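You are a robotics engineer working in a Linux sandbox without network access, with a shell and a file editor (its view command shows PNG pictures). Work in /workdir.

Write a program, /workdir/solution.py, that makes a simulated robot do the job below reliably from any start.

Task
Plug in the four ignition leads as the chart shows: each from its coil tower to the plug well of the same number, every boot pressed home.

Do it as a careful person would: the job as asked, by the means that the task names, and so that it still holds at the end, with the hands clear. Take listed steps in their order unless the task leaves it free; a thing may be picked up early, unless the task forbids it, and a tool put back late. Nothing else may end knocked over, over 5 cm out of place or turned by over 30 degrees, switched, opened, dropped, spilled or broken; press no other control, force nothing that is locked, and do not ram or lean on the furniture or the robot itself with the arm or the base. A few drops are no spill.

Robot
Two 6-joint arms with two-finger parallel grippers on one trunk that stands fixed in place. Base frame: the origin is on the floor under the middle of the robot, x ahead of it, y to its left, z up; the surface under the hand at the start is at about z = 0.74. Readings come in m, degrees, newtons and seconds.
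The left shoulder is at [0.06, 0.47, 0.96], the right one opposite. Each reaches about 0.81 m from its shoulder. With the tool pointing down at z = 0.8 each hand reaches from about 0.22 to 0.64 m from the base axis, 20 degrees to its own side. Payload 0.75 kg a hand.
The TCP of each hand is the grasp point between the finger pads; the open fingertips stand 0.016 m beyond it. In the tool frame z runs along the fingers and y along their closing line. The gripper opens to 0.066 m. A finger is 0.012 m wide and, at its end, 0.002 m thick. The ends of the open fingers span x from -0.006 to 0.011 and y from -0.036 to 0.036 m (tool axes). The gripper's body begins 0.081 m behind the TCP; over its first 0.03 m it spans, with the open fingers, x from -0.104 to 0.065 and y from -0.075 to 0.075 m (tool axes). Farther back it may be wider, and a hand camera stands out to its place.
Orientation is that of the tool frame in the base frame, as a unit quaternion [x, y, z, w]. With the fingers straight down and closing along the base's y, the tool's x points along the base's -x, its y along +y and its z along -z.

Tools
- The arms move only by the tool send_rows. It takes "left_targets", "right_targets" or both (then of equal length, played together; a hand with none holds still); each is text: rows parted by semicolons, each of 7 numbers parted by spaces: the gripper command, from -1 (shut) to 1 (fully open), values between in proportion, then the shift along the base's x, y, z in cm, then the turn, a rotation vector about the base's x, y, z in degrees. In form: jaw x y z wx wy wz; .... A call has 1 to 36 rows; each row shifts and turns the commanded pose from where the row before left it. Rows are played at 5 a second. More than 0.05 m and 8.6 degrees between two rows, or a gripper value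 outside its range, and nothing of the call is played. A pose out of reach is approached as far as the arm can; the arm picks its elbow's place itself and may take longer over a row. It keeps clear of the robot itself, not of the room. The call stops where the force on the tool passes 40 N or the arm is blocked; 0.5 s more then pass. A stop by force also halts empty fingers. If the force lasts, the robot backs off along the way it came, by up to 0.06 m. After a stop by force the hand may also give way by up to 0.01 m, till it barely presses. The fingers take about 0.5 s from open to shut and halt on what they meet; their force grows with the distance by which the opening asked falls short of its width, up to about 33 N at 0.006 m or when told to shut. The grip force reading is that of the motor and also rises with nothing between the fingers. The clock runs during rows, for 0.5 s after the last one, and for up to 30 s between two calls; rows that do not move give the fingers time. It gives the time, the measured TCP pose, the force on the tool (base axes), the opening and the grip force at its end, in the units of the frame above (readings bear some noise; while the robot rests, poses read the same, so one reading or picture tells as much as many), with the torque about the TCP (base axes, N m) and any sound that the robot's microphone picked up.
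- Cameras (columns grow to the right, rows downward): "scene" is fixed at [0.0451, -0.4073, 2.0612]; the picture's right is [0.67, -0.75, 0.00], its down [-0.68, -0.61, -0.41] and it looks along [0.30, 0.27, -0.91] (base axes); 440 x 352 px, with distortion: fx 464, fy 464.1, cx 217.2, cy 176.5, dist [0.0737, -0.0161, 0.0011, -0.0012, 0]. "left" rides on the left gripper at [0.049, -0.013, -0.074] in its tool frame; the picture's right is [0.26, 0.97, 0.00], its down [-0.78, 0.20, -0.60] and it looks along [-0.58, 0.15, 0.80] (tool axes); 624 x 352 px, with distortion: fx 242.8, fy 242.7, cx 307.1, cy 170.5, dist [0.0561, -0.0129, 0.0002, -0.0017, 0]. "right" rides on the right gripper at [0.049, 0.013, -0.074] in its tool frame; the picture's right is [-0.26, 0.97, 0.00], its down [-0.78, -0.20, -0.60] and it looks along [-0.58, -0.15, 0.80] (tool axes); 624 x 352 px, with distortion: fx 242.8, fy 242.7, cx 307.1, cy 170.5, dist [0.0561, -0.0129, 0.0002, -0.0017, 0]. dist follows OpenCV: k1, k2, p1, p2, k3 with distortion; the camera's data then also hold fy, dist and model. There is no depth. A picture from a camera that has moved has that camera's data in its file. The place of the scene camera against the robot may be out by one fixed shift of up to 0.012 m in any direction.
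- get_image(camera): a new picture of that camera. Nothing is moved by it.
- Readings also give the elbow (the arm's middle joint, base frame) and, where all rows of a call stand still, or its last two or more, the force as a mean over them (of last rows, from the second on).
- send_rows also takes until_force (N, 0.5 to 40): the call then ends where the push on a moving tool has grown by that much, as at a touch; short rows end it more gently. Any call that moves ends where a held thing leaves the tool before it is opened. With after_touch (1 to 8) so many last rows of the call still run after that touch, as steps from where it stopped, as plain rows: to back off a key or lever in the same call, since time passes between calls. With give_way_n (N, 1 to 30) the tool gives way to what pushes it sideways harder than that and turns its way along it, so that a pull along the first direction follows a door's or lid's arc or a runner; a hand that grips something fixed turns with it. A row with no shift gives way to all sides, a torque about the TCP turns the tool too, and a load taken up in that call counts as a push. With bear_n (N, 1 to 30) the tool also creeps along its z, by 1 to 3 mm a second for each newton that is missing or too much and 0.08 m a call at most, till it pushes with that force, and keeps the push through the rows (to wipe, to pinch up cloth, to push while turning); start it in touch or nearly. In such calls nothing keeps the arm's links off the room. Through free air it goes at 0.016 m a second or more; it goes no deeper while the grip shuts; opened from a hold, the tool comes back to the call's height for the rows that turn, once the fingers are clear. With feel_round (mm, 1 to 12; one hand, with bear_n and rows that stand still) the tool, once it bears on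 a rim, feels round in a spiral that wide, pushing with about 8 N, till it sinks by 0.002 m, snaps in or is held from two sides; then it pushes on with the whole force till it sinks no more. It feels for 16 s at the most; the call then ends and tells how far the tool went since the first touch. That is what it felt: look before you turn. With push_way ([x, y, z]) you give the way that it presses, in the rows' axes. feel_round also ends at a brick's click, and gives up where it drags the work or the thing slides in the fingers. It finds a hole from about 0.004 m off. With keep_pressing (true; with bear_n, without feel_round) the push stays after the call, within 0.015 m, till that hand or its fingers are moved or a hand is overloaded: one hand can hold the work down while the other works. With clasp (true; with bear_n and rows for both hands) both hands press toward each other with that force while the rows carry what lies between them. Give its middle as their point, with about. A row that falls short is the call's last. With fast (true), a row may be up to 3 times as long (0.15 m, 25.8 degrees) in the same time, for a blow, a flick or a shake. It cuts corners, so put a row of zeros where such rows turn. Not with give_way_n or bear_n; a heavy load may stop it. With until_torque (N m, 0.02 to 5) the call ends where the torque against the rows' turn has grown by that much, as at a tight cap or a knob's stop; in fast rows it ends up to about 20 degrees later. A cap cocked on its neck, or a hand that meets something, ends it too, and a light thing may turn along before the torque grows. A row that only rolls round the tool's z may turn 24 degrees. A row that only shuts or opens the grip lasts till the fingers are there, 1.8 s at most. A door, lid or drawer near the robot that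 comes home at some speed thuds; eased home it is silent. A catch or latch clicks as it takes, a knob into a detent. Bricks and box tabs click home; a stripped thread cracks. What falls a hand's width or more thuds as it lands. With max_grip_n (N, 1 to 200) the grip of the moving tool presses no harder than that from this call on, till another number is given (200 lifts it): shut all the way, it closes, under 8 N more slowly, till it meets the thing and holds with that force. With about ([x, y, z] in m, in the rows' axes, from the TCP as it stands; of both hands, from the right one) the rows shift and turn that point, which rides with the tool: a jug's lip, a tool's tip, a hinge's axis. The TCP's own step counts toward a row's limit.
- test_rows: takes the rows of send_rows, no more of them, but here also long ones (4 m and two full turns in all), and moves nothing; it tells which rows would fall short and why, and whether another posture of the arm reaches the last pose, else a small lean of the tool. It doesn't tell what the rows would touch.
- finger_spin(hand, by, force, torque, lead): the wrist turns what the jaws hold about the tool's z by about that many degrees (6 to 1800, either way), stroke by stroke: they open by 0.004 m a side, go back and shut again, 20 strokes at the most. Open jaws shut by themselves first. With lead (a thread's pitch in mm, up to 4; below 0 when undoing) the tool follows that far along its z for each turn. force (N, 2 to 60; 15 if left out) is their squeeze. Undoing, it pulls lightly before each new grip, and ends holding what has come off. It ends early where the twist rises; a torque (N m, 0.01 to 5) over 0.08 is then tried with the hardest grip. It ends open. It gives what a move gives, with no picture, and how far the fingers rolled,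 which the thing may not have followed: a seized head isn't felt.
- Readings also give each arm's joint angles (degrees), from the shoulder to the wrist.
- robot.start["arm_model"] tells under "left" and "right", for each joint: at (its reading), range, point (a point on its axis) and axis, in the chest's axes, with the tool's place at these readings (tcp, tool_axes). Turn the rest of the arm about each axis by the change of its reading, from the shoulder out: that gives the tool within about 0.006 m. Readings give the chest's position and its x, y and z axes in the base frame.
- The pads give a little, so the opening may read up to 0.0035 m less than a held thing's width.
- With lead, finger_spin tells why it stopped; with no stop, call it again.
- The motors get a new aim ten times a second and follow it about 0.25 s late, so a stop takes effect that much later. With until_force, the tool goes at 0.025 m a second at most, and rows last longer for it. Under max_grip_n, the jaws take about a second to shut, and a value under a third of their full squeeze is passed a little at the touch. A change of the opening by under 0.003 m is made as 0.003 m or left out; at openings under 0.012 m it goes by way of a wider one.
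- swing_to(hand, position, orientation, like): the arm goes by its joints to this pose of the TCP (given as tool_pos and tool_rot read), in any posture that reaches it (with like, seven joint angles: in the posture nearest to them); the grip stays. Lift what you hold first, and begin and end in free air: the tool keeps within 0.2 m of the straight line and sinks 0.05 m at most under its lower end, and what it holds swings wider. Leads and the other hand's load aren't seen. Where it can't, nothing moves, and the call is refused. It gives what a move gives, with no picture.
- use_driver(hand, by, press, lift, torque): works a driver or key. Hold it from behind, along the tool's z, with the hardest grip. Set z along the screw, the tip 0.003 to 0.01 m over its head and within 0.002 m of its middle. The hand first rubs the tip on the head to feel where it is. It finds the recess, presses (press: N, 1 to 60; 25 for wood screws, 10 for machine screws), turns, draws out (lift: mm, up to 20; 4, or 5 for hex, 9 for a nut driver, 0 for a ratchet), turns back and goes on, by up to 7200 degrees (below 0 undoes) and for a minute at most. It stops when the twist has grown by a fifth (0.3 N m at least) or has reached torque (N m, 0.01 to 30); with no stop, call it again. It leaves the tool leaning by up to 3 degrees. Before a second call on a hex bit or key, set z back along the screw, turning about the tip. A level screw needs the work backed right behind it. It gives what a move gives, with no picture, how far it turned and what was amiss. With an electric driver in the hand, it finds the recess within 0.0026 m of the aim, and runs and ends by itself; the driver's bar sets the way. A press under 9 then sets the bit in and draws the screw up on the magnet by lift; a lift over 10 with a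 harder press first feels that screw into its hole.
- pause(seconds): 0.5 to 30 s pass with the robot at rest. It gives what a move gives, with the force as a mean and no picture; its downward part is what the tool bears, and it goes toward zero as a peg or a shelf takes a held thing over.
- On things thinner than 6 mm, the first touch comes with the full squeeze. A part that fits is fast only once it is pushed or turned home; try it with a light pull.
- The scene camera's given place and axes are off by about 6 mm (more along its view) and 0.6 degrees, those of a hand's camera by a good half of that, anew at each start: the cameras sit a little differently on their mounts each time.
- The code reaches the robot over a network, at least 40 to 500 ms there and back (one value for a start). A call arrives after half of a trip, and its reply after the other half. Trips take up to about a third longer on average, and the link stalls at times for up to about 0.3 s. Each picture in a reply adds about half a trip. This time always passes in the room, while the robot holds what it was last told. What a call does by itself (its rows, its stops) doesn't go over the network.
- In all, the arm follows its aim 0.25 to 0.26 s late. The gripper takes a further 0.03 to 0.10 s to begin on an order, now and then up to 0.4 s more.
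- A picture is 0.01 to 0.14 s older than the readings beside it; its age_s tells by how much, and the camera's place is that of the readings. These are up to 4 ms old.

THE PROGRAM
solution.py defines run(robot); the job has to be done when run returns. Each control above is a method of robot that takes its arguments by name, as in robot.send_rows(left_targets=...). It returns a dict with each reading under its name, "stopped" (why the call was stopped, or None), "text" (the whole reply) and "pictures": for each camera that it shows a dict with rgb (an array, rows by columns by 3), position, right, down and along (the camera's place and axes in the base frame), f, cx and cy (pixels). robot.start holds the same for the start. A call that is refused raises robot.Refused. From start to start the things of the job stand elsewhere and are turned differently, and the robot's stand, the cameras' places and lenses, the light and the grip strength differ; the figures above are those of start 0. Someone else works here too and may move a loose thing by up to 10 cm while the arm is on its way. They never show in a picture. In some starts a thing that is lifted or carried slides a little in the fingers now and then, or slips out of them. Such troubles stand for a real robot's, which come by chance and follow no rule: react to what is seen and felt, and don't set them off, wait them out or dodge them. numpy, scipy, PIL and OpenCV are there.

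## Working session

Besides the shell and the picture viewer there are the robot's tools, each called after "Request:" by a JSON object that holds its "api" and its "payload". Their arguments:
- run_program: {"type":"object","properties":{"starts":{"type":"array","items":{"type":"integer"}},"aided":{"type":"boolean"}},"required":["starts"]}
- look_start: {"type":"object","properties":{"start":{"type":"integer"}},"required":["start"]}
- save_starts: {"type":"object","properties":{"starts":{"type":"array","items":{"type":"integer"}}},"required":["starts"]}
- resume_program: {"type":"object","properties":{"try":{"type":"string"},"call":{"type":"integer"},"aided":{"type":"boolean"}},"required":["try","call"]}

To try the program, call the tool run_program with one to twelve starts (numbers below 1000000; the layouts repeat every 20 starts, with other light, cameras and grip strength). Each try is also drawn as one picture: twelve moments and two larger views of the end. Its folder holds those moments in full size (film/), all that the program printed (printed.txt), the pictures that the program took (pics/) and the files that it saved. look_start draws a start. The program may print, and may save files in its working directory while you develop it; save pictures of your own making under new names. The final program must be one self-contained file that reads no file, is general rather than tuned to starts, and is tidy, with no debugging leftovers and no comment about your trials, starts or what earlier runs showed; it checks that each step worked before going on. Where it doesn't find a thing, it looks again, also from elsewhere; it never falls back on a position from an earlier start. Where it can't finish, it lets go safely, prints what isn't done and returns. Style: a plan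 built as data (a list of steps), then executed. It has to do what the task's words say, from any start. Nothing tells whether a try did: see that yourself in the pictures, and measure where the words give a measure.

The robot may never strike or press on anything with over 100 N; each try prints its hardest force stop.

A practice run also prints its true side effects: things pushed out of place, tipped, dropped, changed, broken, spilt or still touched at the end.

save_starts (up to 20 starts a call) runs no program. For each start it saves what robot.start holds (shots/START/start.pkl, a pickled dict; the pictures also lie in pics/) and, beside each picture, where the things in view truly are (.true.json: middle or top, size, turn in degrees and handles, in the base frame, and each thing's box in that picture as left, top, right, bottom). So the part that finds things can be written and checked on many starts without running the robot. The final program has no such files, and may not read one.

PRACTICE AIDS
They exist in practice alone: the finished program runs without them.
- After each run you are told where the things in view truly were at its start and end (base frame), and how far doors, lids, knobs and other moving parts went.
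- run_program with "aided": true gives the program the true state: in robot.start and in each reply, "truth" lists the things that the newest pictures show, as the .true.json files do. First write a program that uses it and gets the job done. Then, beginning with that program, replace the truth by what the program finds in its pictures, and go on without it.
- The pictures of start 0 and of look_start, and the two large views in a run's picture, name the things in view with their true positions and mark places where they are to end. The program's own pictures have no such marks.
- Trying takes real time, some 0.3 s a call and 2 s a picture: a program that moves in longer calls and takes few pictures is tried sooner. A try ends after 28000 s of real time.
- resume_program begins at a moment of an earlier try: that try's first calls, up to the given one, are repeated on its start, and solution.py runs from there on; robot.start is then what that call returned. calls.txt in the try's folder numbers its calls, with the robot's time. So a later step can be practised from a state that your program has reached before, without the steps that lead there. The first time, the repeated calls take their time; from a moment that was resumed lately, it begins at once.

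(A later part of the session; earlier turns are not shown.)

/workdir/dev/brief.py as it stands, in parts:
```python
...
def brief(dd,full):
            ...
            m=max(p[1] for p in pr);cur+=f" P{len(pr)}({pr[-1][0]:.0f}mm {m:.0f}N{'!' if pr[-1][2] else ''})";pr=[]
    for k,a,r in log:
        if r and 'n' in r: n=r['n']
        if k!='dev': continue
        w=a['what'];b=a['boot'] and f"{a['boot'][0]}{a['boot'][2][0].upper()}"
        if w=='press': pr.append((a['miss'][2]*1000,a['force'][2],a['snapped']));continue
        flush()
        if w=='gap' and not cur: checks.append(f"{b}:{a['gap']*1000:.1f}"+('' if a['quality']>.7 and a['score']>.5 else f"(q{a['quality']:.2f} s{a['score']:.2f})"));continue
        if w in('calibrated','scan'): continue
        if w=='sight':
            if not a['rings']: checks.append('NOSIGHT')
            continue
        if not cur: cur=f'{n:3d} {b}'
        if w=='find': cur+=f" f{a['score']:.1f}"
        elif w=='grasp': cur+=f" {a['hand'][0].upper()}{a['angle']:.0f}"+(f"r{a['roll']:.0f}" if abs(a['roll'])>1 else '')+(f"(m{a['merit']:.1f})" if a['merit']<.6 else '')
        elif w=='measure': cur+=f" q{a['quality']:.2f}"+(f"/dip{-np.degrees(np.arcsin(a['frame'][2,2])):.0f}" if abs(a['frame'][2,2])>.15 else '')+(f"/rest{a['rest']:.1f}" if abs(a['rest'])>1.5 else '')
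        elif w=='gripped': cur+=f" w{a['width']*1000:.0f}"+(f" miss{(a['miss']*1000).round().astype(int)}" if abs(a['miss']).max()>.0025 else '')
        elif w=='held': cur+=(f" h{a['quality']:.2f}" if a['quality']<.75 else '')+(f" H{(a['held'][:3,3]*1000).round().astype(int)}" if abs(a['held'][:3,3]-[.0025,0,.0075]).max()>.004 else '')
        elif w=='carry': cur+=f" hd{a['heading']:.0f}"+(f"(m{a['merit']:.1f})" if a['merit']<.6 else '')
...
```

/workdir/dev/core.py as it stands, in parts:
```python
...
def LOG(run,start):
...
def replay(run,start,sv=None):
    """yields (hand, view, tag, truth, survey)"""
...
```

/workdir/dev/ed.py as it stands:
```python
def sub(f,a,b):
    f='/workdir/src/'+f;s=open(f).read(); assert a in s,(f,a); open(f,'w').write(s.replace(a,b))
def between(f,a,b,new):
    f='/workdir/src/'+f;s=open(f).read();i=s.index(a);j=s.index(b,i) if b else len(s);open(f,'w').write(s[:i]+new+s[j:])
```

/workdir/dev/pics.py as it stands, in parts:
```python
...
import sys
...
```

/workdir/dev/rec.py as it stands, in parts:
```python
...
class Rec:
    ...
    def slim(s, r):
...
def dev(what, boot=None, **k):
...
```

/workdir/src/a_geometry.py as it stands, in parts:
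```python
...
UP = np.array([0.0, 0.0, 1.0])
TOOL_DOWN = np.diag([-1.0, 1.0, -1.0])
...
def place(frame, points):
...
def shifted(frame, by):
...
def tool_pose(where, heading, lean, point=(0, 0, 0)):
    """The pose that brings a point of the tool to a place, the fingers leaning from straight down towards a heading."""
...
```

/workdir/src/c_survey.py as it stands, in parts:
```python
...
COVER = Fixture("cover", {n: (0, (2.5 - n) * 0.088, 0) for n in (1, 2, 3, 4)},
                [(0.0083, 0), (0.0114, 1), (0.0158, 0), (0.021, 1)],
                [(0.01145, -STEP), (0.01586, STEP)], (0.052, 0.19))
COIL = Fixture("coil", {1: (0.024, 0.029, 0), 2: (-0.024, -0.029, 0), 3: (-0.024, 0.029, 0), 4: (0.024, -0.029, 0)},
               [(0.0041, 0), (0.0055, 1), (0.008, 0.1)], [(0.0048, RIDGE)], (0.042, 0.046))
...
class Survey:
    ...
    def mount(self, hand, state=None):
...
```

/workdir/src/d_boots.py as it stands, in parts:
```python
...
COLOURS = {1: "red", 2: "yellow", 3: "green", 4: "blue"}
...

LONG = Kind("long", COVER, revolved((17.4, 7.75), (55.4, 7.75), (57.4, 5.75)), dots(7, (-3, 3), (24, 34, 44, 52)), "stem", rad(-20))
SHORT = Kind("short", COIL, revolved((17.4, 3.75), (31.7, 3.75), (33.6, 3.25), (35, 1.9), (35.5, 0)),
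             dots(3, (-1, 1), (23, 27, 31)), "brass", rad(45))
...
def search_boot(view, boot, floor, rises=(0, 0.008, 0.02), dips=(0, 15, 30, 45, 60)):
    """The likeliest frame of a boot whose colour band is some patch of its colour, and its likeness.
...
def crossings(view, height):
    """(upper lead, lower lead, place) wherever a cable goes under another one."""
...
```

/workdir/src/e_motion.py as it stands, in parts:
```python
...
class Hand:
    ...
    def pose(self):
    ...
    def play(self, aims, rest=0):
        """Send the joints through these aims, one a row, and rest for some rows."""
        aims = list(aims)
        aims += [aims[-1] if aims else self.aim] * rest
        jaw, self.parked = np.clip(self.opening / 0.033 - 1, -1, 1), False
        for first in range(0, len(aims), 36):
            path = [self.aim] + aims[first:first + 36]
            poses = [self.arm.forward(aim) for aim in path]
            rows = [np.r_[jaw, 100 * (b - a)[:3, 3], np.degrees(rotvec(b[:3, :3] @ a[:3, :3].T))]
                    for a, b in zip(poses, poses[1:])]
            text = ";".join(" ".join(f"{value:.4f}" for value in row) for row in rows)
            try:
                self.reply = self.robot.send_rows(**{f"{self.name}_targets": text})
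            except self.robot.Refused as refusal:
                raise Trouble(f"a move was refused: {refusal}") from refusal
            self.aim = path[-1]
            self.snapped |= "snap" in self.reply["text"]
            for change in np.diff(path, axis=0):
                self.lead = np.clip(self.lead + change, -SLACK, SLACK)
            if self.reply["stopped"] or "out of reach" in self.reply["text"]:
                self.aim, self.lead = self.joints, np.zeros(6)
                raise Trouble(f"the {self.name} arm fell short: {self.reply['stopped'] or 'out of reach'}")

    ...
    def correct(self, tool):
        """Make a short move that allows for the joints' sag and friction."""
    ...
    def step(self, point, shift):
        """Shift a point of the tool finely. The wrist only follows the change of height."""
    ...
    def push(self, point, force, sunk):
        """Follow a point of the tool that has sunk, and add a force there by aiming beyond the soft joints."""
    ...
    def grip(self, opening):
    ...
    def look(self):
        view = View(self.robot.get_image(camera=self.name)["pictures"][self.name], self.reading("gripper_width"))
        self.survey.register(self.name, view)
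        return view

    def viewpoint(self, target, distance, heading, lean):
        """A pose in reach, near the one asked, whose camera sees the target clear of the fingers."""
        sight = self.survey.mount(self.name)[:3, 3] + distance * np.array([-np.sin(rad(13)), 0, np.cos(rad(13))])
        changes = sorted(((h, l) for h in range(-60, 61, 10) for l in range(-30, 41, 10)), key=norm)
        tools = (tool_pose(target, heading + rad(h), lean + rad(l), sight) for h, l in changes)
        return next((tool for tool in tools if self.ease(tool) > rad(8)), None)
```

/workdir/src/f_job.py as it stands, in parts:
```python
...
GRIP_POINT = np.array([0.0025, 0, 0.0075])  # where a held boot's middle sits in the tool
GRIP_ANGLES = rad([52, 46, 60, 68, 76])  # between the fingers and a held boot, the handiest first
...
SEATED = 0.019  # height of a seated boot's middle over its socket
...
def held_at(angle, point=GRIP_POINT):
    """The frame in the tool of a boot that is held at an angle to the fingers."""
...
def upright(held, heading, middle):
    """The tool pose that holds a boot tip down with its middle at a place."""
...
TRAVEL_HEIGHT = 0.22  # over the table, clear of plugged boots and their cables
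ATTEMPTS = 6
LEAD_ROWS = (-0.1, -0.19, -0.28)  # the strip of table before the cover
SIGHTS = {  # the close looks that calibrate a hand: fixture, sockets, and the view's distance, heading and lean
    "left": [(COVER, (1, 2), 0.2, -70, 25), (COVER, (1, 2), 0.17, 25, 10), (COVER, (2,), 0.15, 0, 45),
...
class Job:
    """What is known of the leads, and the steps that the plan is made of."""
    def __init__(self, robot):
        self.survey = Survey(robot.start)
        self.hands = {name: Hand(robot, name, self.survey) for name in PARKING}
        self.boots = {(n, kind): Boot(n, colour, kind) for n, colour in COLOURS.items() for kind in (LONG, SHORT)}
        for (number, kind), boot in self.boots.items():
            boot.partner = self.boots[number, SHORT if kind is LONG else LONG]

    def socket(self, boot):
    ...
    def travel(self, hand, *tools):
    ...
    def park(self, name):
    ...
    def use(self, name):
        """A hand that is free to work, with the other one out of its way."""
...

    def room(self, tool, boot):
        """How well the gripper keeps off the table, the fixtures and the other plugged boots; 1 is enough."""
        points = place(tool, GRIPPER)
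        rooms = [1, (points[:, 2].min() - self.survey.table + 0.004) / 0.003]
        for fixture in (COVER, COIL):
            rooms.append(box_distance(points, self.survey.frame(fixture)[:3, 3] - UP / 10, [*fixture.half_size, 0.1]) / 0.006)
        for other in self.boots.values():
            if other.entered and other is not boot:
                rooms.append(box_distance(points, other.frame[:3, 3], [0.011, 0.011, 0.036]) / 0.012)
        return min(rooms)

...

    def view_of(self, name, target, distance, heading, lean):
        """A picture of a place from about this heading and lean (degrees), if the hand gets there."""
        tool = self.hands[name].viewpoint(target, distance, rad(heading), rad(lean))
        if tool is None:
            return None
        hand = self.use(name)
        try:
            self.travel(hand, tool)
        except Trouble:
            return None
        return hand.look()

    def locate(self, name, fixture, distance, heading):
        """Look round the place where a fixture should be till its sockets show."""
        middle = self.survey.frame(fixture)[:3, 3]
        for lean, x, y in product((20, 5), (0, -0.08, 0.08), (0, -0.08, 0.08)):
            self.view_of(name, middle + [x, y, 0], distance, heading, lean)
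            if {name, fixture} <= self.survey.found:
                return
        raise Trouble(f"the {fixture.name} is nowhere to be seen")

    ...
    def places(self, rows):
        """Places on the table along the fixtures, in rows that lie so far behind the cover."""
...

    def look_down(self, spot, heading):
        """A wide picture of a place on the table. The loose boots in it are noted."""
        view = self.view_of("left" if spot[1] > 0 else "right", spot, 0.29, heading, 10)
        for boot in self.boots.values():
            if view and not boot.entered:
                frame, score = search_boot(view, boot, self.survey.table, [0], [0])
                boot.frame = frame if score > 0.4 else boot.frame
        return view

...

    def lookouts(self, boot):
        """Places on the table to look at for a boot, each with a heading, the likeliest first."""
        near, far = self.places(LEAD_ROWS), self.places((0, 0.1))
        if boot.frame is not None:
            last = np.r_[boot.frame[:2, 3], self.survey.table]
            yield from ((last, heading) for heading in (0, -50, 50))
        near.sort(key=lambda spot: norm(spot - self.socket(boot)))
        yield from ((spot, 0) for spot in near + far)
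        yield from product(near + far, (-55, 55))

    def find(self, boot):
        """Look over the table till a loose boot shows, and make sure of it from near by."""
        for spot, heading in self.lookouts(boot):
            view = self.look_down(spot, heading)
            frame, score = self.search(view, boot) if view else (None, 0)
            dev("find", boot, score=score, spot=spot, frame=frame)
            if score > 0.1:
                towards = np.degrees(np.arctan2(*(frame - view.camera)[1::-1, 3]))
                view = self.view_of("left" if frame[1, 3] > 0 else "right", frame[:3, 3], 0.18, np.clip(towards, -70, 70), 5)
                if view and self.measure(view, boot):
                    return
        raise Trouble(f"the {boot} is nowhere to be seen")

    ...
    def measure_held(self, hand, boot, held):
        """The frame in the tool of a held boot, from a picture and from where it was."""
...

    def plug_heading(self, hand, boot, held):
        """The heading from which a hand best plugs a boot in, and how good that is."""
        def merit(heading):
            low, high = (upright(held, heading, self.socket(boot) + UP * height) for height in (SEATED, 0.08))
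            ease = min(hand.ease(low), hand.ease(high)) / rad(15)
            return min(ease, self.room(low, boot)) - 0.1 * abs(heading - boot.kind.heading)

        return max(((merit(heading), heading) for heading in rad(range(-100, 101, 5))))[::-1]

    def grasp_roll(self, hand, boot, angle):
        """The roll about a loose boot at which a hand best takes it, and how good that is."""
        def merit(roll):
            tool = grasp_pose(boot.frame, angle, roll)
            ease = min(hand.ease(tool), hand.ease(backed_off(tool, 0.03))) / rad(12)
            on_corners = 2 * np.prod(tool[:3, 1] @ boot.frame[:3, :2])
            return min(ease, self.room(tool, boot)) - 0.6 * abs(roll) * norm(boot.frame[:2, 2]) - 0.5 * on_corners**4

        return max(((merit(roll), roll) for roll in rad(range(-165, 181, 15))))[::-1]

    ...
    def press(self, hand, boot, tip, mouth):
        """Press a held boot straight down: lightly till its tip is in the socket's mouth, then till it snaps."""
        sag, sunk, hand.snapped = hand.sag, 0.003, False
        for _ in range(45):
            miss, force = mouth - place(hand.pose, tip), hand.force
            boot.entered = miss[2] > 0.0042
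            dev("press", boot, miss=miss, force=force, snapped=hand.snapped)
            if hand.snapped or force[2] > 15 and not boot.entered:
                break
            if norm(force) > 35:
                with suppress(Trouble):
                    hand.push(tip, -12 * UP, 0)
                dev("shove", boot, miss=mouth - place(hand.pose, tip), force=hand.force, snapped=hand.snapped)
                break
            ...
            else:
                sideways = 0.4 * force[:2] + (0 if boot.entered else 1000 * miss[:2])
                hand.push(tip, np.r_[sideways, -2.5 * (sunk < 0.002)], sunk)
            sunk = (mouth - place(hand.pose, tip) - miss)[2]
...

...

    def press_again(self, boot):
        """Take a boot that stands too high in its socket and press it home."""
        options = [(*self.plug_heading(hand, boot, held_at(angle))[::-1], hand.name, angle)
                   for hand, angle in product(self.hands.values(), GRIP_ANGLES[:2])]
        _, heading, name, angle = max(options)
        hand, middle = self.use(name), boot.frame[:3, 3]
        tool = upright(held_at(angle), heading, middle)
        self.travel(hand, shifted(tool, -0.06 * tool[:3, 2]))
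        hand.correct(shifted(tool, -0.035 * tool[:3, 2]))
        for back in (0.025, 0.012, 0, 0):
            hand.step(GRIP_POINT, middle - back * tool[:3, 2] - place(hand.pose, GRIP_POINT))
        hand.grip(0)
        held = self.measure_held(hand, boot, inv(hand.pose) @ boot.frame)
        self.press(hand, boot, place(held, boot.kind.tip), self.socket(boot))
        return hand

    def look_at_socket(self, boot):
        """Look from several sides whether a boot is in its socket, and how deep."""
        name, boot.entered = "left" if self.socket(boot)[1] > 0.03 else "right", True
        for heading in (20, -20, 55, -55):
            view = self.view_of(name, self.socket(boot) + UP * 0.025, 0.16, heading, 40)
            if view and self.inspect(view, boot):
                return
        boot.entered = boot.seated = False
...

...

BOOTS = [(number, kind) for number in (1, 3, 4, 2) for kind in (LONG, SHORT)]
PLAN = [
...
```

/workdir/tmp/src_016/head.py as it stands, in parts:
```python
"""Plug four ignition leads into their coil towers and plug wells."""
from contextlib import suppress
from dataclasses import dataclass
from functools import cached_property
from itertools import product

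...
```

```bash
cd /workdir/dev && python - <<'E'
from ed import *
sub('head.py','from itertools import product','from itertools import combinations, permutations, product')
sub('head.py','from contextlib','from collections import Counter\nfrom contextlib')
sub('d_boots.py','"stem", rad(-20))','"stem", 0)')
between('e_motion.py','    def viewpoint(',None,'''    def viewpoints(self, target, distance, heading, lean):
        """Poses in reach, nearest first to the one asked, whose camera sees the target clear of the fingers."""
        sight = self.survey.mount(self.name)[:3, 3] + distance * np.array([-np.sin(rad(13)), 0, np.cos(rad(13))])
        changes = sorted(product(range(-60, 61, 10), range(-30, 41, 10)), key=norm)
        tools = (tool_pose(target, rad(heading + veer), rad(lean + tilt), sight) for veer, tilt in changes)
        return (tool for tool in tools if self.ease(tool) > rad(8))
''')
between('f_job.py','    def view_of(','    def locate(','''    def view_of(self, name, target, distance, heading, lean, allowed=lambda tool: True):
        """A picture of a place from about this heading and lean (degrees), if the hand gets there."""
        tool = next(filter(allowed, self.hands[name].viewpoints(target, distance, heading, lean)), None)
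        if tool is None:
            return None
        hand = self.use(name)
        try:
            self.travel(hand, tool)
        except Trouble:
            return None
        return hand.look()

''')
sub('f_job.py','''    def room(self, tool, boot):''','''    def off_cables(self, tool):
        """Whether the fingers are before or above the cables that arch over the fixtures."""
        return tool[0, 3] < self.survey.frame(COVER)[0, 3] - 0.05 or tool[2, 3] > self.survey.table + 0.24

    def room(self, tool, boot):''')
between('f_job.py','    def look_down(','    def lookouts(','''    def look_down(self, spot, heading, distance=0.29):
        """A picture of a place from above. The loose boots in it are noted."""
        view = self.view_of("left" if spot[1] > 0 else "right", spot, distance, heading, 10, self.off_cables)
        for boot in self.boots.values():
            if view and not boot.entered:
                frame, score = search_boot(view, boot, self.survey.table, [0], [0])
                boot.frame = frame if score > 0.4 else boot.frame
        return view

    def scan(self):
        """Look over the leads to see which lies across which."""
        for view in filter(None, (self.look_down(spot, 0) for spot in self.places(LEAD_ROWS))):
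            dev("scan", None, ok=True)
            self.crossed.update((upper, lower) for upper, lower, where in crossings(view, self.survey.table + 0.005)
                                if where[0] < self.survey.frame(COVER)[0, 3])

    def lead_order(self):
        """The leads from the top of the pile down. Tower 1 cannot be reached once 3 and 4 are both taken."""
        def cost(order):
            return sum(max(self.crossed[later, first] - 1, 0) + 0.2 * (HANDY_ORDER.index(first) > HANDY_ORDER.index(later))
                       for first, later in combinations(order, 2))

        dev("order", None, crossed=str(dict(self.crossed)))
        return min((order for order in permutations(HANDY_ORDER) if {3, 4} & set(order[order.index(1):])), key=cost)

''')
sub('f_job.py','''                view = self.view_of("left" if frame[1, 3] > 0 else "right", frame[:3, 3], 0.18, np.clip(towards, -70, 70), 5)
''','''                view = self.look_down(frame[:3, 3], np.clip(towards, -70, 70), 0.18)
''')
sub('f_job.py','''        for (number, kind), boot in self.boots.items():''','''        self.crossed = Counter()  # (upper lead, lower lead): how often that was seen
        for (number, kind), boot in self.boots.items():''')
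sub('f_job.py','''ATTEMPTS = 6
''','''ATTEMPTS = 6
HANDY_ORDER = (1, 3, 4, 2)  # no plugged boot stands in the way of a later one
''')
between('f_job.py','    def press_again(','    def look_at_socket(','''    def press_again(self, boot):
        """Take a boot that stands too high in its socket and press it home, turning it if it is caught."""
        options = [(*self.plug_heading(hand, boot, held_at(angle))[::-1], hand.name, angle)
                   for hand, angle in product(self.hands.values(), GRIP_ANGLES[:2])]
        _, heading, name, angle = max(options)
        hand, middle = self.use(name), boot.frame[:3, 3]
        tool = upright(held_at(angle), heading, middle)
        self.travel(hand, shifted(tool, -0.06 * tool[:3, 2]))
        hand.correct(shifted(tool, -0.035 * tool[:3, 2]))
        for back in (0.025, 0.012, 0, 0):
            hand.step(GRIP_POINT, middle - back * tool[:3, 2] - place(hand.pose, GRIP_POINT))
        hand.grip(0)
        held = self.measure_held(hand, boot, inv(hand.pose) @ boot.frame)
        self.press(hand, boot, place(held, boot.kind.tip), self.socket(boot))
        eased = self.socket(boot) + (middle - self.socket(boot) + boot.kind.tip) / 2
        for twist in rad([25, -25]):
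            if boot.entered and not boot.seated and self.plug_merit(hand, boot, held, heading + twist) > 0:
                dev("twist", boot)
                hand.correct(upright(held, heading + twist, eased))
                self.press(hand, boot, place(held, boot.kind.tip), self.socket(boot))
        return hand

''')
between('f_job.py','    def plug_heading(','    def grasp_roll(','''    def plug_merit(self, hand, boot, held, heading):
        """How well a hand can plug a held boot in from a heading; 1 is the best, below 0 is doubtful."""
        low, high = (upright(held, heading, self.socket(boot) + UP * height) for height in (SEATED, 0.08))
        ease = min(hand.ease(low), hand.ease(high)) / rad(15)
        return min(ease, self.room(low, boot)) - 0.1 * abs(heading - boot.kind.heading)

    def plug_heading(self, hand, boot, held):
        """The heading from which a hand best plugs a boot in, and its merit."""
        return max((self.plug_merit(hand, boot, held, heading), heading) for heading in rad(range(-100, 111, 5)))[::-1]

''')
between('f_job.py','BOOTS = [',None,'''PREPARATION = [
    (Job.locate, "left", COVER, 0.34, -10),
    (Job.calibrate, "left"),
    (Job.locate, "right", COIL, 0.26, 15),
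    (Job.calibrate, "right"),
    (Job.scan,),
]


def plan(order):
    """Each lead in turn, its long boot first; then a last look at every boot."""
    return ([(Job.plug, number, kind) for number in order for kind in (LONG, SHORT)]
            + [(Job.check, number, kind) for kind in (LONG, SHORT) for number in COLOURS])


def execute(job, steps):
    for step, *arguments in steps:
        step(job, *arguments)


def run(robot):
    job = Job(robot)
    try:
        execute(job, PREPARATION)
        execute(job, plan(job.lead_order()))
    except Trouble as trouble:
        print(f"Giving up: {trouble}.")
    for name in job.hands:
        with suppress(Trouble):
            job.park(name)
    missing = [str(boot) for boot in job.boots.values() if not boot.seated]
    if missing:
        print(f"Not done: {', '.join(missing)} not pressed home.")
''')
s=open('brief.py').read()
s=s.replace("if w in('calibrated','scan'): continue","if w in('calibrated','scan'): continue\n        if w=='order':\n            checks.append(a['crossed'].replace(' ',''));continue")
open('brief.py','w').write(s)
E
cat > resume.py <<'E'
# resume.py RUN START CALL "python code with job"  -> dev/resume_extra.py
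from core import *
import sys,base64
run_,start_,N=map(int,sys.argv[1:4]);log=LOG(run_,start_);state=None
for h,v,tag,tr,sv in replay(run_,start_):
    if v.n>N: break
    state=(sv.state.copy(),sv.covariance.copy(),dict(sv.last_joints),dict(sv.finger_fits))
hands={};boots={};n=0;jaw={}
for kind,k,r in log:
    if r and 'n' in r: n=r['n']
    if n>N: break
    if kind=='aim': hands[k['hand']]=k['aim']
    if kind=='send_rows': h=list(k)[0];jaw[h.split('_')[0]]=round((float(k[h].split(';')[-1].split()[0])+1)*.033,4)
    if kind=='dev' and k['boot']:
        b=boots.setdefault((k['boot'][0],k['boot'][2]),dict(entered=False,seated=False,frame=None))
        if k['what']=='measure' and k['quality']>.45: b['frame']=k['frame']
        if k['what']=='gap' and k['quality']>.5: b.update(entered=True,gap=float(k['gap']))
        if k['what']=='done': b['seated']=bool(k['seated'])
st=dict(log[0][2]);st['pictures']={c:{k:x for k,x in dict.items(p) if k!='file'} for c,p in st['pictures'].items()}
blob=base64.b64encode(pickle.dumps((st,state,hands,jaw,boots))).decode()
open('resume_extra.py','w').write(f'''
import base64
def _run(robot):
    st,state,aims,jaw,boots=pickle.loads(base64.b64decode("{blob}"))
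    for p in st['pictures'].values(): p['rgb']=np.zeros((352,624,3))
    now=robot.start;robot.start=st;job=Job(robot);robot.start=now;sv=job.survey
    robot.log[0]=('start',{{}},robot.slim(st));robot.n={N}
    sv.state,sv.covariance,sv.last_joints,sv.finger_fits=state;sv.found={{'left','right',COVER,COIL}}
    for h,hand in job.hands.items(): hand.reply=now;hand.aim=aims[h];hand.opening=jaw[h]
    for (n,k),d in boots.items():
        b=job.boots[n,LONG if k=='long' else SHORT];b.entered,b.seated,b.frame=d['entered'],d['seated'],d['frame']
        if b.entered: b.frame=pose(job.socket(b)+UP*(SEATED+d['gap']),TOOL_DOWN);sv.filled.add((b.kind.fixture,n))
    {sys.argv[4]}
''')
E
python resume.py 17 10 320 "job.plug(4,LONG)" && cd .. && ./build.sh dev/rec.py dev/resume_extra.py && sed -n '318,324p' runs/017_start10/calls.txt | cut -c1-100
```

```text
1371 solution.py
318 391.1 s send_rows
319 392.7 s send_rows
320 392.8 s get_image
321 396.3 s send_rows
322 396.4 s get_image
323 400.3 s send_rows
324 401.7 s send_rows
```

Request:
{"api": "resume_program", "payload": {"try": "runs/017_start10", "call": 320}}

```text
start 10: the program ran to its end; ended at 601 s after 195 calls; force stops 15, the hardest at 54 N; side effects: none; picture: runs/019_start10/film.png
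truly, at the start (base frame, m): red ignition lead middle [0.429, -0.057, 0.744]; red long boot middle [0.381, 0.279, 0.75], turned -85.0 degrees; red short boot middle [0.481, -0.38, 0.75], turned -81.0 degrees; yellow ignition lead middle [0.3, -0.047, 0.744]; yellow long boot middle [0.295, 0.274, 0.75], turned -85.0 degrees; yellow short boot middle [0.306, -0.357, 0.75], turned -136.0 degrees; green ignition lead middle [0.451, -0.03, 0.747]; green long boot middle [0.455, 0.211, 0.75], turned -100.0 degrees; green short boot middle [0.436, -0.259, 0.751], turned -97.0 degrees; blue ignition lead middle [0.351, -0.099, 0.745]; blue long boot middle [0.353, 0.127, 0.75], turned -94.0 degrees; blue short boot middle [0.347, -0.313, 0.75], turned 83.0 degrees
truly, at the end (base frame, m): red ignition lead middle [0.596, -0.099, 0.858]; red long boot middle [0.565, 0.135, 0.805], turned -10.0 degrees; red short boot middle [0.589, -0.275, 0.821], turned 136.0 degrees; yellow ignition lead middle [0.3, -0.047, 0.744]; yellow long boot middle [0.295, 0.274, 0.75], turned -85.0 degrees; yellow short boot middle [0.306, -0.357, 0.75], turned -136.0 degrees; green ignition lead middle [0.569, -0.142, 0.854]; green long boot middle [0.565, -0.041, 0.805], turned -25.0 degrees; green short boot middle [0.541, -0.274, 0.821], turned 136.0 degrees; blue ignition lead middle [0.508, -0.239, 0.862]; blue long boot middle [0.565, -0.129, 0.81], turned 21.0 degrees; blue short boot middle [0.372, -0.326, 0.757], turned 108.0 degrees; lead chart middle [0.833, -0.037, 0.873], turned -94.0 degrees
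Trouble: the right arm fell short: stopped in row 1 (right hand): the force on the tool passed its limit at 44 N (the readings are from after the stop); the commanded pose is now the measured one.
Trouble: the right arm fell short: stopped in row 7 (right hand): the force on the tool passed its limit at 40 N (the readings are from after the stop); the commanded pose is now the measured one.
Trouble: the right arm fell short: stopped in row 4 (right hand): the force on the tool passed its limit at 48 N (the readings are from after the stop); the commanded pose is now the measured one.
Trouble: the right arm fell short: stopped in row 8 (right hand): the force on the tool passed its limit at 40 N (the readings are from after the stop); the commanded pose is now the measured one.
Trouble: the right arm fell short: stopped in row 8 (right hand): the force on the tool passed its limit at 40 N (the readings are from after the stop); the commanded pose is now the measured one.
Trouble: the right arm fell short: stopped in row 8 (right hand): the force on the tool passed its limit at 40 N (the readings are from after the stop); the commanded pose is now the measured one.
```

```bash
cd /workdir/dev && python brief.py 19 -a | cut -c1-200; python stops.py 19:10 | head -8; grep -v press ../runs/019_start10/dev.txt | head -12 | cut -c1-150; python pics.py 19:10:322,332,358,380
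```

```text
== 019_start10 checks 4L:9.4 4L:4.4 4L:5.1 4L:5.6 4L:3.8 4L:5.0
331 4L P14(31mm 36N) SHOVE TWIST P21(36mm 33N) **@368 the right arm fell short: stopped in row 1 (right hand): the force on ** NOT
380 4L P16(37mm 38N) SHOVE TWIST **@398 the right arm fell short: stopped in row 7 (right hand): the force on ** NOT
410 4L P15(37mm 36N) SHOVE TWIST P1(36mm -21N) SHOVE TWIST **@430 the right arm fell short: stopped in row 4 (right hand): the force on ** NOT
442 4L P14(38mm 36N) SHOVE TWIST **@458 the right arm fell short: stopped in row 8 (right hand): the force on ** NOT
470 4L P14(37mm 36N) SHOVE TWIST **@486 the right arm fell short: stopped in row 8 (right hand): the force on ** NOT
498 4L P13(37mm 36N) SHOVE TWIST **@513 the right arm fell short: stopped in row 8 (right hand): the force on ** NOT
10 398 twist right [ 0.57 -0.14  0.83] -> [ 0.57 -0.14  0.83] z [ 0.7  0.3 -0.6] F [11.  6. -0.] [  36   38   94 -103   10  111] row 7 ( / 7
10 429 shove right [ 0.57 -0.14  0.83] -> [ 0.57 -0.14  0.83] z [ 0.7  0.3 -0.6] F [11.  7. -2.] [  36   38   94 -108   10  115] row 1 ( / 1
10 430 twist right [ 0.57 -0.14  0.83] -> [ 0.57 -0.14  0.83] z [ 0.8  0.3 -0.6] F [-4. -1.  3.] [  38   39   93 -101   16  111] row 4 ( / 21
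10 458 twist right [ 0.57 -0.14  0.83] -> [ 0.57 -0.14  0.83] z [ 0.7  0.3 -0.6] F [9. 6. 0.] [  36   38   94 -103   10  111] row 8 ( / 8
10 486 twist right [ 0.57 -0.14  0.83] -> [ 0.57 -0.14  0.83] z [ 0.7  0.3 -0.6] F [11.  6. -5.] [  37   38   94 -107   11  115] row 8 ( / 8
10 513 twist right [ 0.57 -0.14  0.83] -> [ 0.57 -0.14  0.83] z [ 0.7  0.3 -0.6] F [ 4.  3. -4.] [  36   38   94 -104   10  111] row 8 ( / 8
323 gap 4L score=0.9900000095367432 quality=0.87 gap=9.4
331 held 4L score=1.0 quality=0.89 held=[3.3 0.8 6. ] ax[ 0.794 -0.027  0.608] roll=13.92 squash=1.0 rings=0
345 shove 4L miss=[-0.4 -0.5 31.9] force=[ 0.3 -0.5 -0.2] snapped=False
346 twist 4L
368 TROUBLE 4L why=the right arm fell short: stopped in row 1 (right hand): the force on the tool passed its limit at 44 N (the r
370 done 4L seated=False
372 gap 4L score=1.0 quality=0.78 gap=4.4
380 held 4L score=1.0 quality=0.93 held=[3.5 0.3 6.6] ax[ 0.794 -0.026  0.608] roll=-24.0 squash=1.0 rings=0
396 shove 4L miss=[-1.  -0.4 37.6] force=[-1.  -0.2  1.5] snapped=False
397 twist 4L
398 TROUBLE 4L why=the right arm fell short: stopped in row 7 (right hand): the force on the tool passed its limit at 40 N (the r
400 done 4L seated=FalseTraceback (most recent call last):
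  File "/workdir/dev/pics.py", line 11, in <module>
    m,c,p=[x for x in P if x[0]<=int(n)][-1];im=p['rgb'].copy();cv2.putText(im,f'{start}:{m}{c[0]}',(4,16),0,.55,(255,0,255),2);ims.append(im)
          ~~~~~~~~~~~~~~~~~~~~~~~~~~~~~~^^^^
IndexError: list index out of range
```

View /workdir/tmp/p.png

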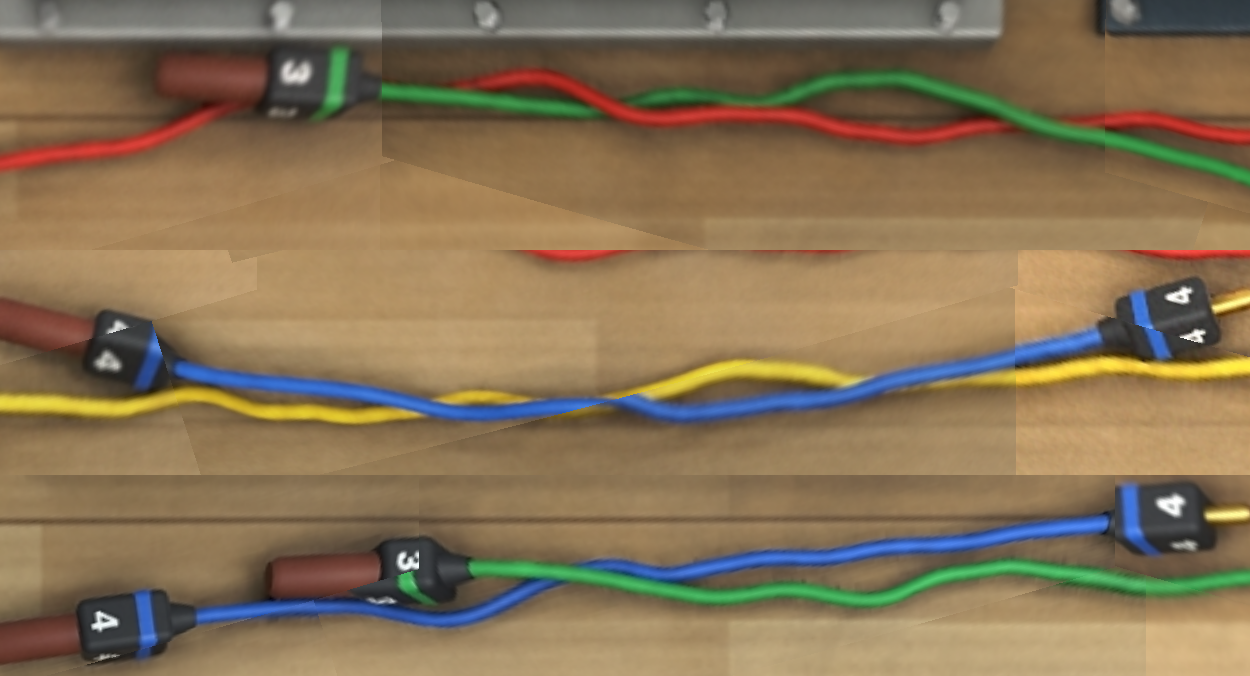

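```bash
cd /workdir/dev && python pics.py 19:10:323,372,402,434 && grep press ../runs/019_start10/dev.txt | sed -n 15,36p | cut -c1-90
```

```text
347 press 4L miss=[ 2.2  0.9 29.5] force=[ 20.8  15.5 -18.9] snapped=False
348 press 4L miss=[ 1.9  0.4 29.5] force=[-2.  -0.1 -6.6] snapped=False
349 press 4L miss=[ 1.8  0.4 29.5] force=[ 1.8  1.7 -3. ] snapped=False
350 press 4L miss=[ 1.8  0.6 29.5] force=[ 3.4  2.4 -3.2] snapped=False
351 press 4L miss=[ 1.8  0.3 29.5] force=[0.2 0.8 0.6] snapped=False
352 press 4L miss=[ 1.8  0.6 29.4] force=[-0.6 -0.2  4.8] snapped=False
353 press 4L miss=[ 1.5  0.4 29.5] force=[-0.9 -2.1  8.2] snapped=False
354 press 4L miss=[ 1.8  0.6 29.4] force=[3.  1.1 6.9] snapped=False
355 press 4L miss=[ 1.6  0.6 29.6] force=[1.8 0.5 9.6] snapped=False
356 press 4L miss=[ 1.6  0.6 29.7] force=[ 0.3  0.3 10.6] snapped=False
357 press 4L miss=[ 1.5  0.7 30. ] force=[ 4.6  2.9 12.5] snapped=False
358 press 4L miss=[ 1.8  0.6 30.4] force=[ 2.2  1.8 13.7] snapped=False
359 press 4L miss=[ 1.5  0.7 32.1] force=[ 2.6  1.2 16.4] snapped=False
360 press 4L miss=[ 1.6  0.4 32.6] force=[ 0.  -0.2 19.1] snapped=False
361 press 4L miss=[ 1.8  0.5 33.3] force=[ 2.4  1.1 19.9] snapped=False
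362 press 4L miss=[ 1.5  0.8 34.6] force=[-0.4 -1.8 23.1] snapped=False
363 press 4L miss=[ 1.3  0.4 34.8] force=[-2.8 -1.5 26.5] snapped=False
364 press 4L miss=[ 1.3  0.6 35. ] force=[ 0.8  1.8 29.4] snapped=False
365 press 4L miss=[ 1.4  0.5 35.3] force=[ 1.5  0.6 33. ] snapped=False
366 press 4L miss=[ 1.5  0.5 35.4] force=[-1.9 -2.9 33. ] snapped=False
367 press 4L miss=[ 1.5  0.6 35.5] force=[-0.5  0.2 33.3] snapped=False
380 press 4L miss=[ 0.9 -0.5 34.2] force=[5.3 4.9 0. ] snapped=False
```

View /workdir/tmp/p.png

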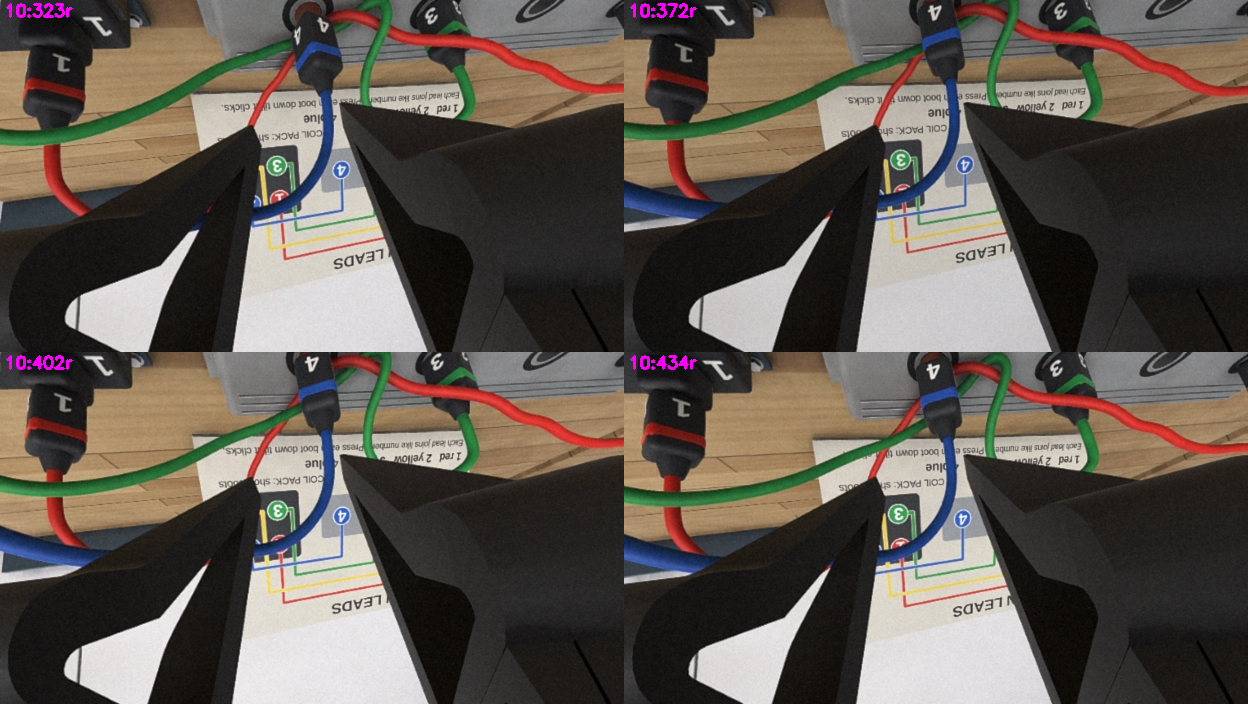

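```bash
cd /workdir/dev && python - <<'E'
from ed import *
between('f_job.py','        eased = self.socket(boot)','        return hand\n','')
sub('f_job.py',' and press it home, turning it if it is caught."""',' and press it home."""')
sub('d_boots.py','"stem", 0)\nSHORT','"stem", rad(-10))\nSHORT')
sub('f_job.py','''                hand.push(tip, np.r_[sideways''','''                hand.push(tip, np.r_[sideways''')
E
grep -n 'rad(-10)\|"stem", 0' ../src/d_boots.py | cut -c1-80; cd .. && ./build.sh dev/rec.py
```

```text
47:LONG = Kind("long", COVER, revolved((17.4, 7.75), (55.4, 7.75), (57.4, 5.75))
1352 solution.py
```

Request:
{"api": "run_program", "payload": {"starts": [10,11,17]}}

```text
start 10: the program ran to its end; ended at 507 s after 401 calls; force stops 0; side effects: none; picture: runs/020_start10/film.png
truly, at the start (base frame, m): red ignition lead middle [0.429, -0.057, 0.744]; red long boot middle [0.381, 0.279, 0.75], turned -85.0 degrees; red short boot middle [0.481, -0.38, 0.75], turned -81.0 degrees; yellow ignition lead middle [0.3, -0.047, 0.744]; yellow long boot middle [0.295, 0.274, 0.75], turned -85.0 degrees; yellow short boot middle [0.306, -0.357, 0.75], turned -136.0 degrees; green ignition lead middle [0.451, -0.03, 0.747]; green long boot middle [0.455, 0.211, 0.75], turned -100.0 degrees; green short boot middle [0.436, -0.259, 0.751], turned -97.0 degrees; blue ignition lead middle [0.351, -0.099, 0.745]; blue long boot middle [0.353, 0.127, 0.75], turned -94.0 degrees; blue short boot middle [0.347, -0.313, 0.75], turned 83.0 degrees
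truly, at the end (base frame, m): red ignition lead middle [0.594, -0.072, 0.958]; red long boot middle [0.565, 0.135, 0.805], turned -10.0 degrees; red short boot middle [0.589, -0.275, 0.821], turned 180.0 degrees; yellow ignition lead middle [0.574, -0.151, 0.95]; yellow long boot middle [0.565, 0.047, 0.806], turned -10.0 degrees; yellow short boot middle [0.541, -0.333, 0.821], turned 135.0 degrees; green ignition lead middle [0.567, -0.158, 0.931]; green long boot middle [0.565, -0.041, 0.805], turned -31.0 degrees; green short boot middle [0.541, -0.275, 0.821], turned -134.0 degrees; blue ignition lead middle [0.578, -0.232, 0.927]; blue long boot middle [0.565, -0.129, 0.805], turned -11.0 degrees; blue short boot middle [0.589, -0.333, 0.821], turned 135.0 degrees

start 11: the program ran to its end; ended at 1585 s after 922 calls; force stops 1, the hardest at 40 N; side effects: none; picture: runs/020_start11/film.png
truly, at the start (base frame, m): red ignition lead middle [0.417, -0.078, 0.745]; red long boot middle [0.384, 0.258, 0.75], turned -82.0 degrees; red short boot middle [0.423, -0.406, 0.75], turned -78.0 degrees; yellow ignition lead middle [0.263, -0.159, 0.744]; yellow long boot middle [0.263, 0.162, 0.75], turned -86.0 degrees; yellow short boot middle [0.264, -0.468, 0.75], turned -137.0 degrees; green ignition lead middle [0.417, -0.141, 0.747]; green long boot middle [0.427, 0.098, 0.757], turned 4.0 degrees; green short boot middle [0.37, -0.363, 0.751], turned -118.0 degrees; blue ignition lead middle [0.312, -0.111, 0.745]; blue long boot middle [0.303, 0.115, 0.75], turned -91.0 degrees; blue short boot middle [0.319, -0.325, 0.75], turned 86.0 degrees; lead chart middle [0.754, -0.18, 0.873], turned -79.0 degrees
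truly, at the end (base frame, m): red ignition lead middle [0.544, -0.091, 0.895]; red long boot middle [0.515, 0.135, 0.805], turned 118.0 degrees; red short boot middle [0.506, -0.308, 0.812], turned 127.0 degrees; yellow ignition lead middle [0.54, -0.165, 0.901]; yellow long boot middle [0.515, 0.047, 0.805], turned -9.0 degrees; yellow short boot middle [0.491, -0.333, 0.821], turned 137.0 degrees; green ignition lead middle [0.552, -0.17, 0.893]; green long boot middle [0.515, -0.041, 0.805], turned -25.0 degrees; green short boot middle [0.491, -0.275, 0.822], turned 134.0 degrees; blue ignition lead middle [0.562, -0.234, 0.899]; blue long boot middle [0.515, -0.129, 0.805], turned -10.0 degrees; blue short boot middle [0.539, -0.333, 0.821], turned 136.0 degrees
Trouble: the short boot 1 (red) is not where it was.
Trouble: the short boot 1 (red) is not where it was.
Trouble: the short boot 1 (red) is not where it was.
Trouble: the short boot 1 (red) is not where it was.
Trouble: the short boot 1 (red) is not where it was.
Trouble: the short boot 1 (red) is not where it was.
Trouble: the short boot 1 (red) is not held as it should be.
Trouble: the short boot 1 (red) is not where it was.
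Trouble: the short boot 1 (red) is not where it was.
Trouble: the short boot 1 (red) is nowhere to be seen.
Trouble: the short boot 1 (red) is nowhere to be seen.
Trouble: the short boot 1 (red) is nowhere to be seen.
Not done: short boot 1 (red) not pressed home.

start 17: the program ran to its end; ended at 563 s after 462 calls; force stops 0; side effects: none; picture: runs/020_start17/film.png
truly, at the start (base frame, m): red ignition lead middle [0.333, 0.012, 0.744]; red long boot middle [0.319, 0.35, 0.75], turned -84.0 degrees; red short boot middle [0.325, -0.317, 0.75], turned -99.0 degrees; yellow ignition lead middle [0.268, -0.008, 0.744]; yellow long boot middle [0.258, 0.313, 0.75], turned -83.0 degrees; yellow short boot middle [0.278, -0.318, 0.75], turned -112.0 degrees; green ignition lead middle [0.405, -0.028, 0.745]; green long boot middle [0.403, 0.213, 0.75], turned -90.0 degrees; green short boot middle [0.407, -0.257, 0.75], turned -99.0 degrees; blue ignition lead middle [0.265, -0.003, 0.751]; blue long boot middle [0.284, 0.221, 0.753], turned -15.0 degrees; blue short boot middle [0.292, -0.214, 0.754], turned -164.0 degrees; lead chart middle [0.726, 0.104, 0.873], turned -85.0 degrees
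truly, at the end (base frame, m): red ignition lead middle [0.543, 0.022, 0.957]; red long boot middle [0.515, 0.235, 0.806], turned -5.0 degrees; red short boot middle [0.539, -0.175, 0.821], turned 144.0 degrees; yellow ignition lead middle [0.516, -0.051, 0.951]; yellow long boot middle [0.515, 0.147, 0.805], turned -10.0 degrees; yellow short boot middle [0.491, -0.233, 0.821], turned 141.0 degrees; green ignition lead middle [0.512, -0.061, 0.931]; green long boot middle [0.515, 0.059, 0.805], turned -10.0 degrees; green short boot middle [0.491, -0.175, 0.821], turned -125.0 degrees; blue ignition lead middle [0.52, -0.131, 0.925]; blue long boot middle [0.515, -0.029, 0.805], turned 75.0 degrees; blue short boot middle [0.539, -0.233, 0.821], turned 50.0 degrees
Trouble: the right arm fell short: stopped in row 4 (right hand): the held thing left the tool; the commanded pose is now the measured one.
```

```bash
cd /workdir && python dev/brief.py 20 -a | cut -c1-220
```

```text
== 020_start10 checks {(3,1):4} 1L:0.4 2L:0.2 3L:0.3 4L:0.3 1S:-0.5 2S:-1.0(q0.48 s0.74) 3S:-0.4(q0.58 s1.00) 4S:-0.2
 41 3L f1.0 q0.94 L68(m0.6) q0.93 q0.93 w13 hd-30 P13(40mm 28N!) g-0.9
 84 3S f0.8 q0.89/dip34 R52r-15 q0.82/dip34 q0.86/dip34 w13 hd45 P11(17mm 20N!) g-0.8
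127 1L f0.9 q0.94 L52 q0.93 q0.92 w13 hd-10 P14(39mm 20N!) g-0.9
171 1S f0.7 q0.92 R76(m0.3) q0.90 q0.91 w13 hd90(m0.5) P11(18mm 21N!) g-1.7
212 4L f1.0 q0.94 R52 q0.89 q0.90 w13 hd-10 P15(39mm 13N!) g-0.9
259 4S f0.8 q0.94/dip31 R52 q0.89/dip31 q0.91/dip31 w13 hd45 P9(17mm 21N!) g-1.3
301 2L f1.0 q0.94 L52 q0.93 q0.92 w13 hd-10 P15(38mm 16N!) g-0.4
347 2S f0.3 q0.90 R52 q0.89 q0.89 w13 hd45 P8(18mm 17N!) g-1.5(q0.63)
== 020_start11 checks {(3,1):5,(1,3):2} 1L:-0.1 2L:-0.4 3L:-0.7 4L:-0.3 1S:-3.1(q0.34 s0.00) 1S:5.6(q0.27 s0.03) 1S:-5.1(q0.07 s0.00) 1S:13.9(q0.15 s0.01) 2S:-1.6(q0.48 s0.76) 3S:0.4(q0.58 s1.00) 4S:-1.0(q0.66 s0.90)
 47 3L f1.0 q0.70/rest4.6 L60r-30(m-0.1) q0.76/rest3.5 q0.80/rest3.8 w13 hd-25 P14(39mm 23N!) g-0.8
 95 3S f0.8 q0.92 R60 q0.92 q0.93 w13 hd45 P5(3mm 17N) P9(17mm 20N!) g0.2
143 1L f0.7 q0.86/dip9 L76r-30(m-0.3) q0.90 q0.91 w18 hd-10 P13(39mm 23N!) g-0.2
188 1S f0.9 q0.77/dip34 R76r15(m0.4) UNSEEN **@192 the short boot 1 (red) is not where it was** NOT
196 1S f0.8 q0.74/dip34 R76r30(m0.4) UNSEEN **@200 the short boot 1 (red) is not where it was** NOT
204 1S f0.9 q0.74/dip34 R76r30(m0.4) UNSEEN **@208 the short boot 1 (red) is not where it was** NOT
212 1S f0.9 q0.70/dip34 R76r15(m0.4) UNSEEN **@216 the short boot 1 (red) is not where it was** NOT
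220 1S f0.9 q0.73/dip34 R76r15(m0.4) UNSEEN **@224 the short boot 1 (red) is not where it was** NOT
228 1S f0.8 q0.73/dip34 R76r15(m0.4) UNSEEN **@232 the short boot 1 (red) is not where it was** NOT
237 4L f1.0 q0.90 R52 q0.92/rest-2.4 q0.92/rest-2.6 w13 hd-10 P12(40mm 19N!) g-1.0
282 4S f1.0 q0.94/dip34 R52r-15 q0.89/dip34 q0.90/dip34 w13 hd45 P7(18mm 15N!) g-1.0
319 2L f0.9 q0.90 L52 q0.88 q0.90 w13 hd-10 P12(39mm 14N!) g-0.7
365 2S f0.7 q0.91 R52 q0.91 q0.91 w13 hd45 P5(4mm 16N) P10(18mm 28N!) g-0.6
432 1S f0.8 q0.73/dip34 R52r30(m-0.1) q0.78/dip34/rest-1.7 q0.70/dip33/rest-1.9 w13 miss[-2  1 -4] H[ 8  0 13] hd105(m-0.0) h0.62 H[ 7  0 15] h0.37 H[ 8  0 14] **@461 the short boot 1 (red) is not held as it should be** 
466 1S f0.2 UNSEEN f0.0 f0.6 q0.48/dip49/rest23.7 R52(m-4.0) q0.27/dip61/rest23.4 **@476 the short boot 1 (red) is not where it was** NOT
480 1S f0.7 q0.28/rest61.1 f0.2 UNSEEN f0.4 q0.29/rest25.2 f0.0 f0.0 f0.0 f0.0 f0.0 f0.0 f0.0 f0.0 f0.0 f0.3 q0.36/dip34/rest34.4 f0.1 f0.0 f0.0 f0.0 f0.0 f0.4 UNSEEN f0.3 q0.48/dip53/rest24.5 R52(m-3.7) q0.29/dip58/rest
540 1S f0.7 UNSEEN f0.2 UNSEEN f0.3 q0.43/dip47/rest22.3 f0.0 f0.0 f0.0 f0.0 f0.0 f0.0 f0.0 f0.0 f0.0 f0.3 q0.33/dip33/rest32.7 f0.1 f0.1 q0.34/dip-26/rest-1.6 f0.0 f0.0 f0.0 f0.3 q0.40/dip13/rest46.4 f0.3 q0.31/dip34/re
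667 1S f0.5 UNSEEN f0.3 UNSEEN f0.3 UNSEEN f0.0 f0.0 f0.0 f0.0 f0.0 f0.0 f0.0 f0.0 f0.0 f0.2 q0.44/dip52/rest18.1 f0.0 f0.1 q0.37/rest64.8 f0.0 f0.0 f0.0 f0.3 UNSEEN f0.3 q0.32/dip41 f0.0 f0.0 f0.2 f0.2 UNSEEN f0.0 f0.0 
791 1S f0.4 q0.28 f0.3 UNSEEN f0.3 UNSEEN f0.0 f0.0 f0.0 f0.0 f0.0 f0.0 f0.0 f0.0 f0.0 f0.3 q0.37/dip34/rest28.2 f0.1 f0.2 q0.42/rest62.7 f0.0 f0.0 f0.0 f0.3 UNSEEN f0.3 q0.26/rest3.8 f0.0 f0.0 f0.2 f0.2 q0.35/dip33/rest
== 020_start17 checks {(4,2):6} 1L:-0.3 2L:-1.0 3L:-0.3 4L:-1.4 1S:-0.3 2S:-0.6(q0.64 s1.00) 3S:-1.1(q0.61 s1.00) 4S:0.1(q0.56 s0.97)
 41 1L f0.8 q0.92 L52 q0.92 q0.92 w14 hd-5 P16(39mm 20N!) g-0.2
 87 1S f0.5 q0.92/rest2.4 R52r15 q0.85 q0.60/rest2.1 w12 miss[  4  -3 -13] **@101 the right arm fell short: stopped in row 4 (right hand): the held thin** NOT
105 1S f0.4 q0.91 R52 q0.87 q0.91 w14 miss[ 1  0 -6] H[-2  0 12] hd55 H[-2  0 12] H[-2  0 12] P5(3mm 16N) H[-2  0 12] P8(18mm 16N!) g-1.4
154 3L f0.8 q0.94 L68(m0.6) q0.93 q0.93 w14 hd-10 P17(38mm 20N!) g-0.9
201 3S f0.6 q0.88/dip32 R60r15 q0.88/dip31 q0.88/dip32 w14 hd55 P5(3mm 18N) P11(19mm 31N!) g-1.0
259 4L f1.0 q0.92 L52 q0.88 q0.89 w14 hd-15 P15(39mm 24N!) g-0.5
308 4S f0.4 q0.93/dip33/rest5.5 R52 q0.88/dip33/rest5.4 q0.85/dip33/rest5.4 w14 hd50 P8(18mm 13N!) g-0.6
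348 2L f1.0 q0.93 L52 q0.92 q0.92 w14 hd-10 P13(40mm 19N!) g-0.9
392 2S f0.6 q0.88 R52 q0.92 q0.92 w14 hd50 P5(3mm 17N) P10(18mm 30N!) g-1.3
```

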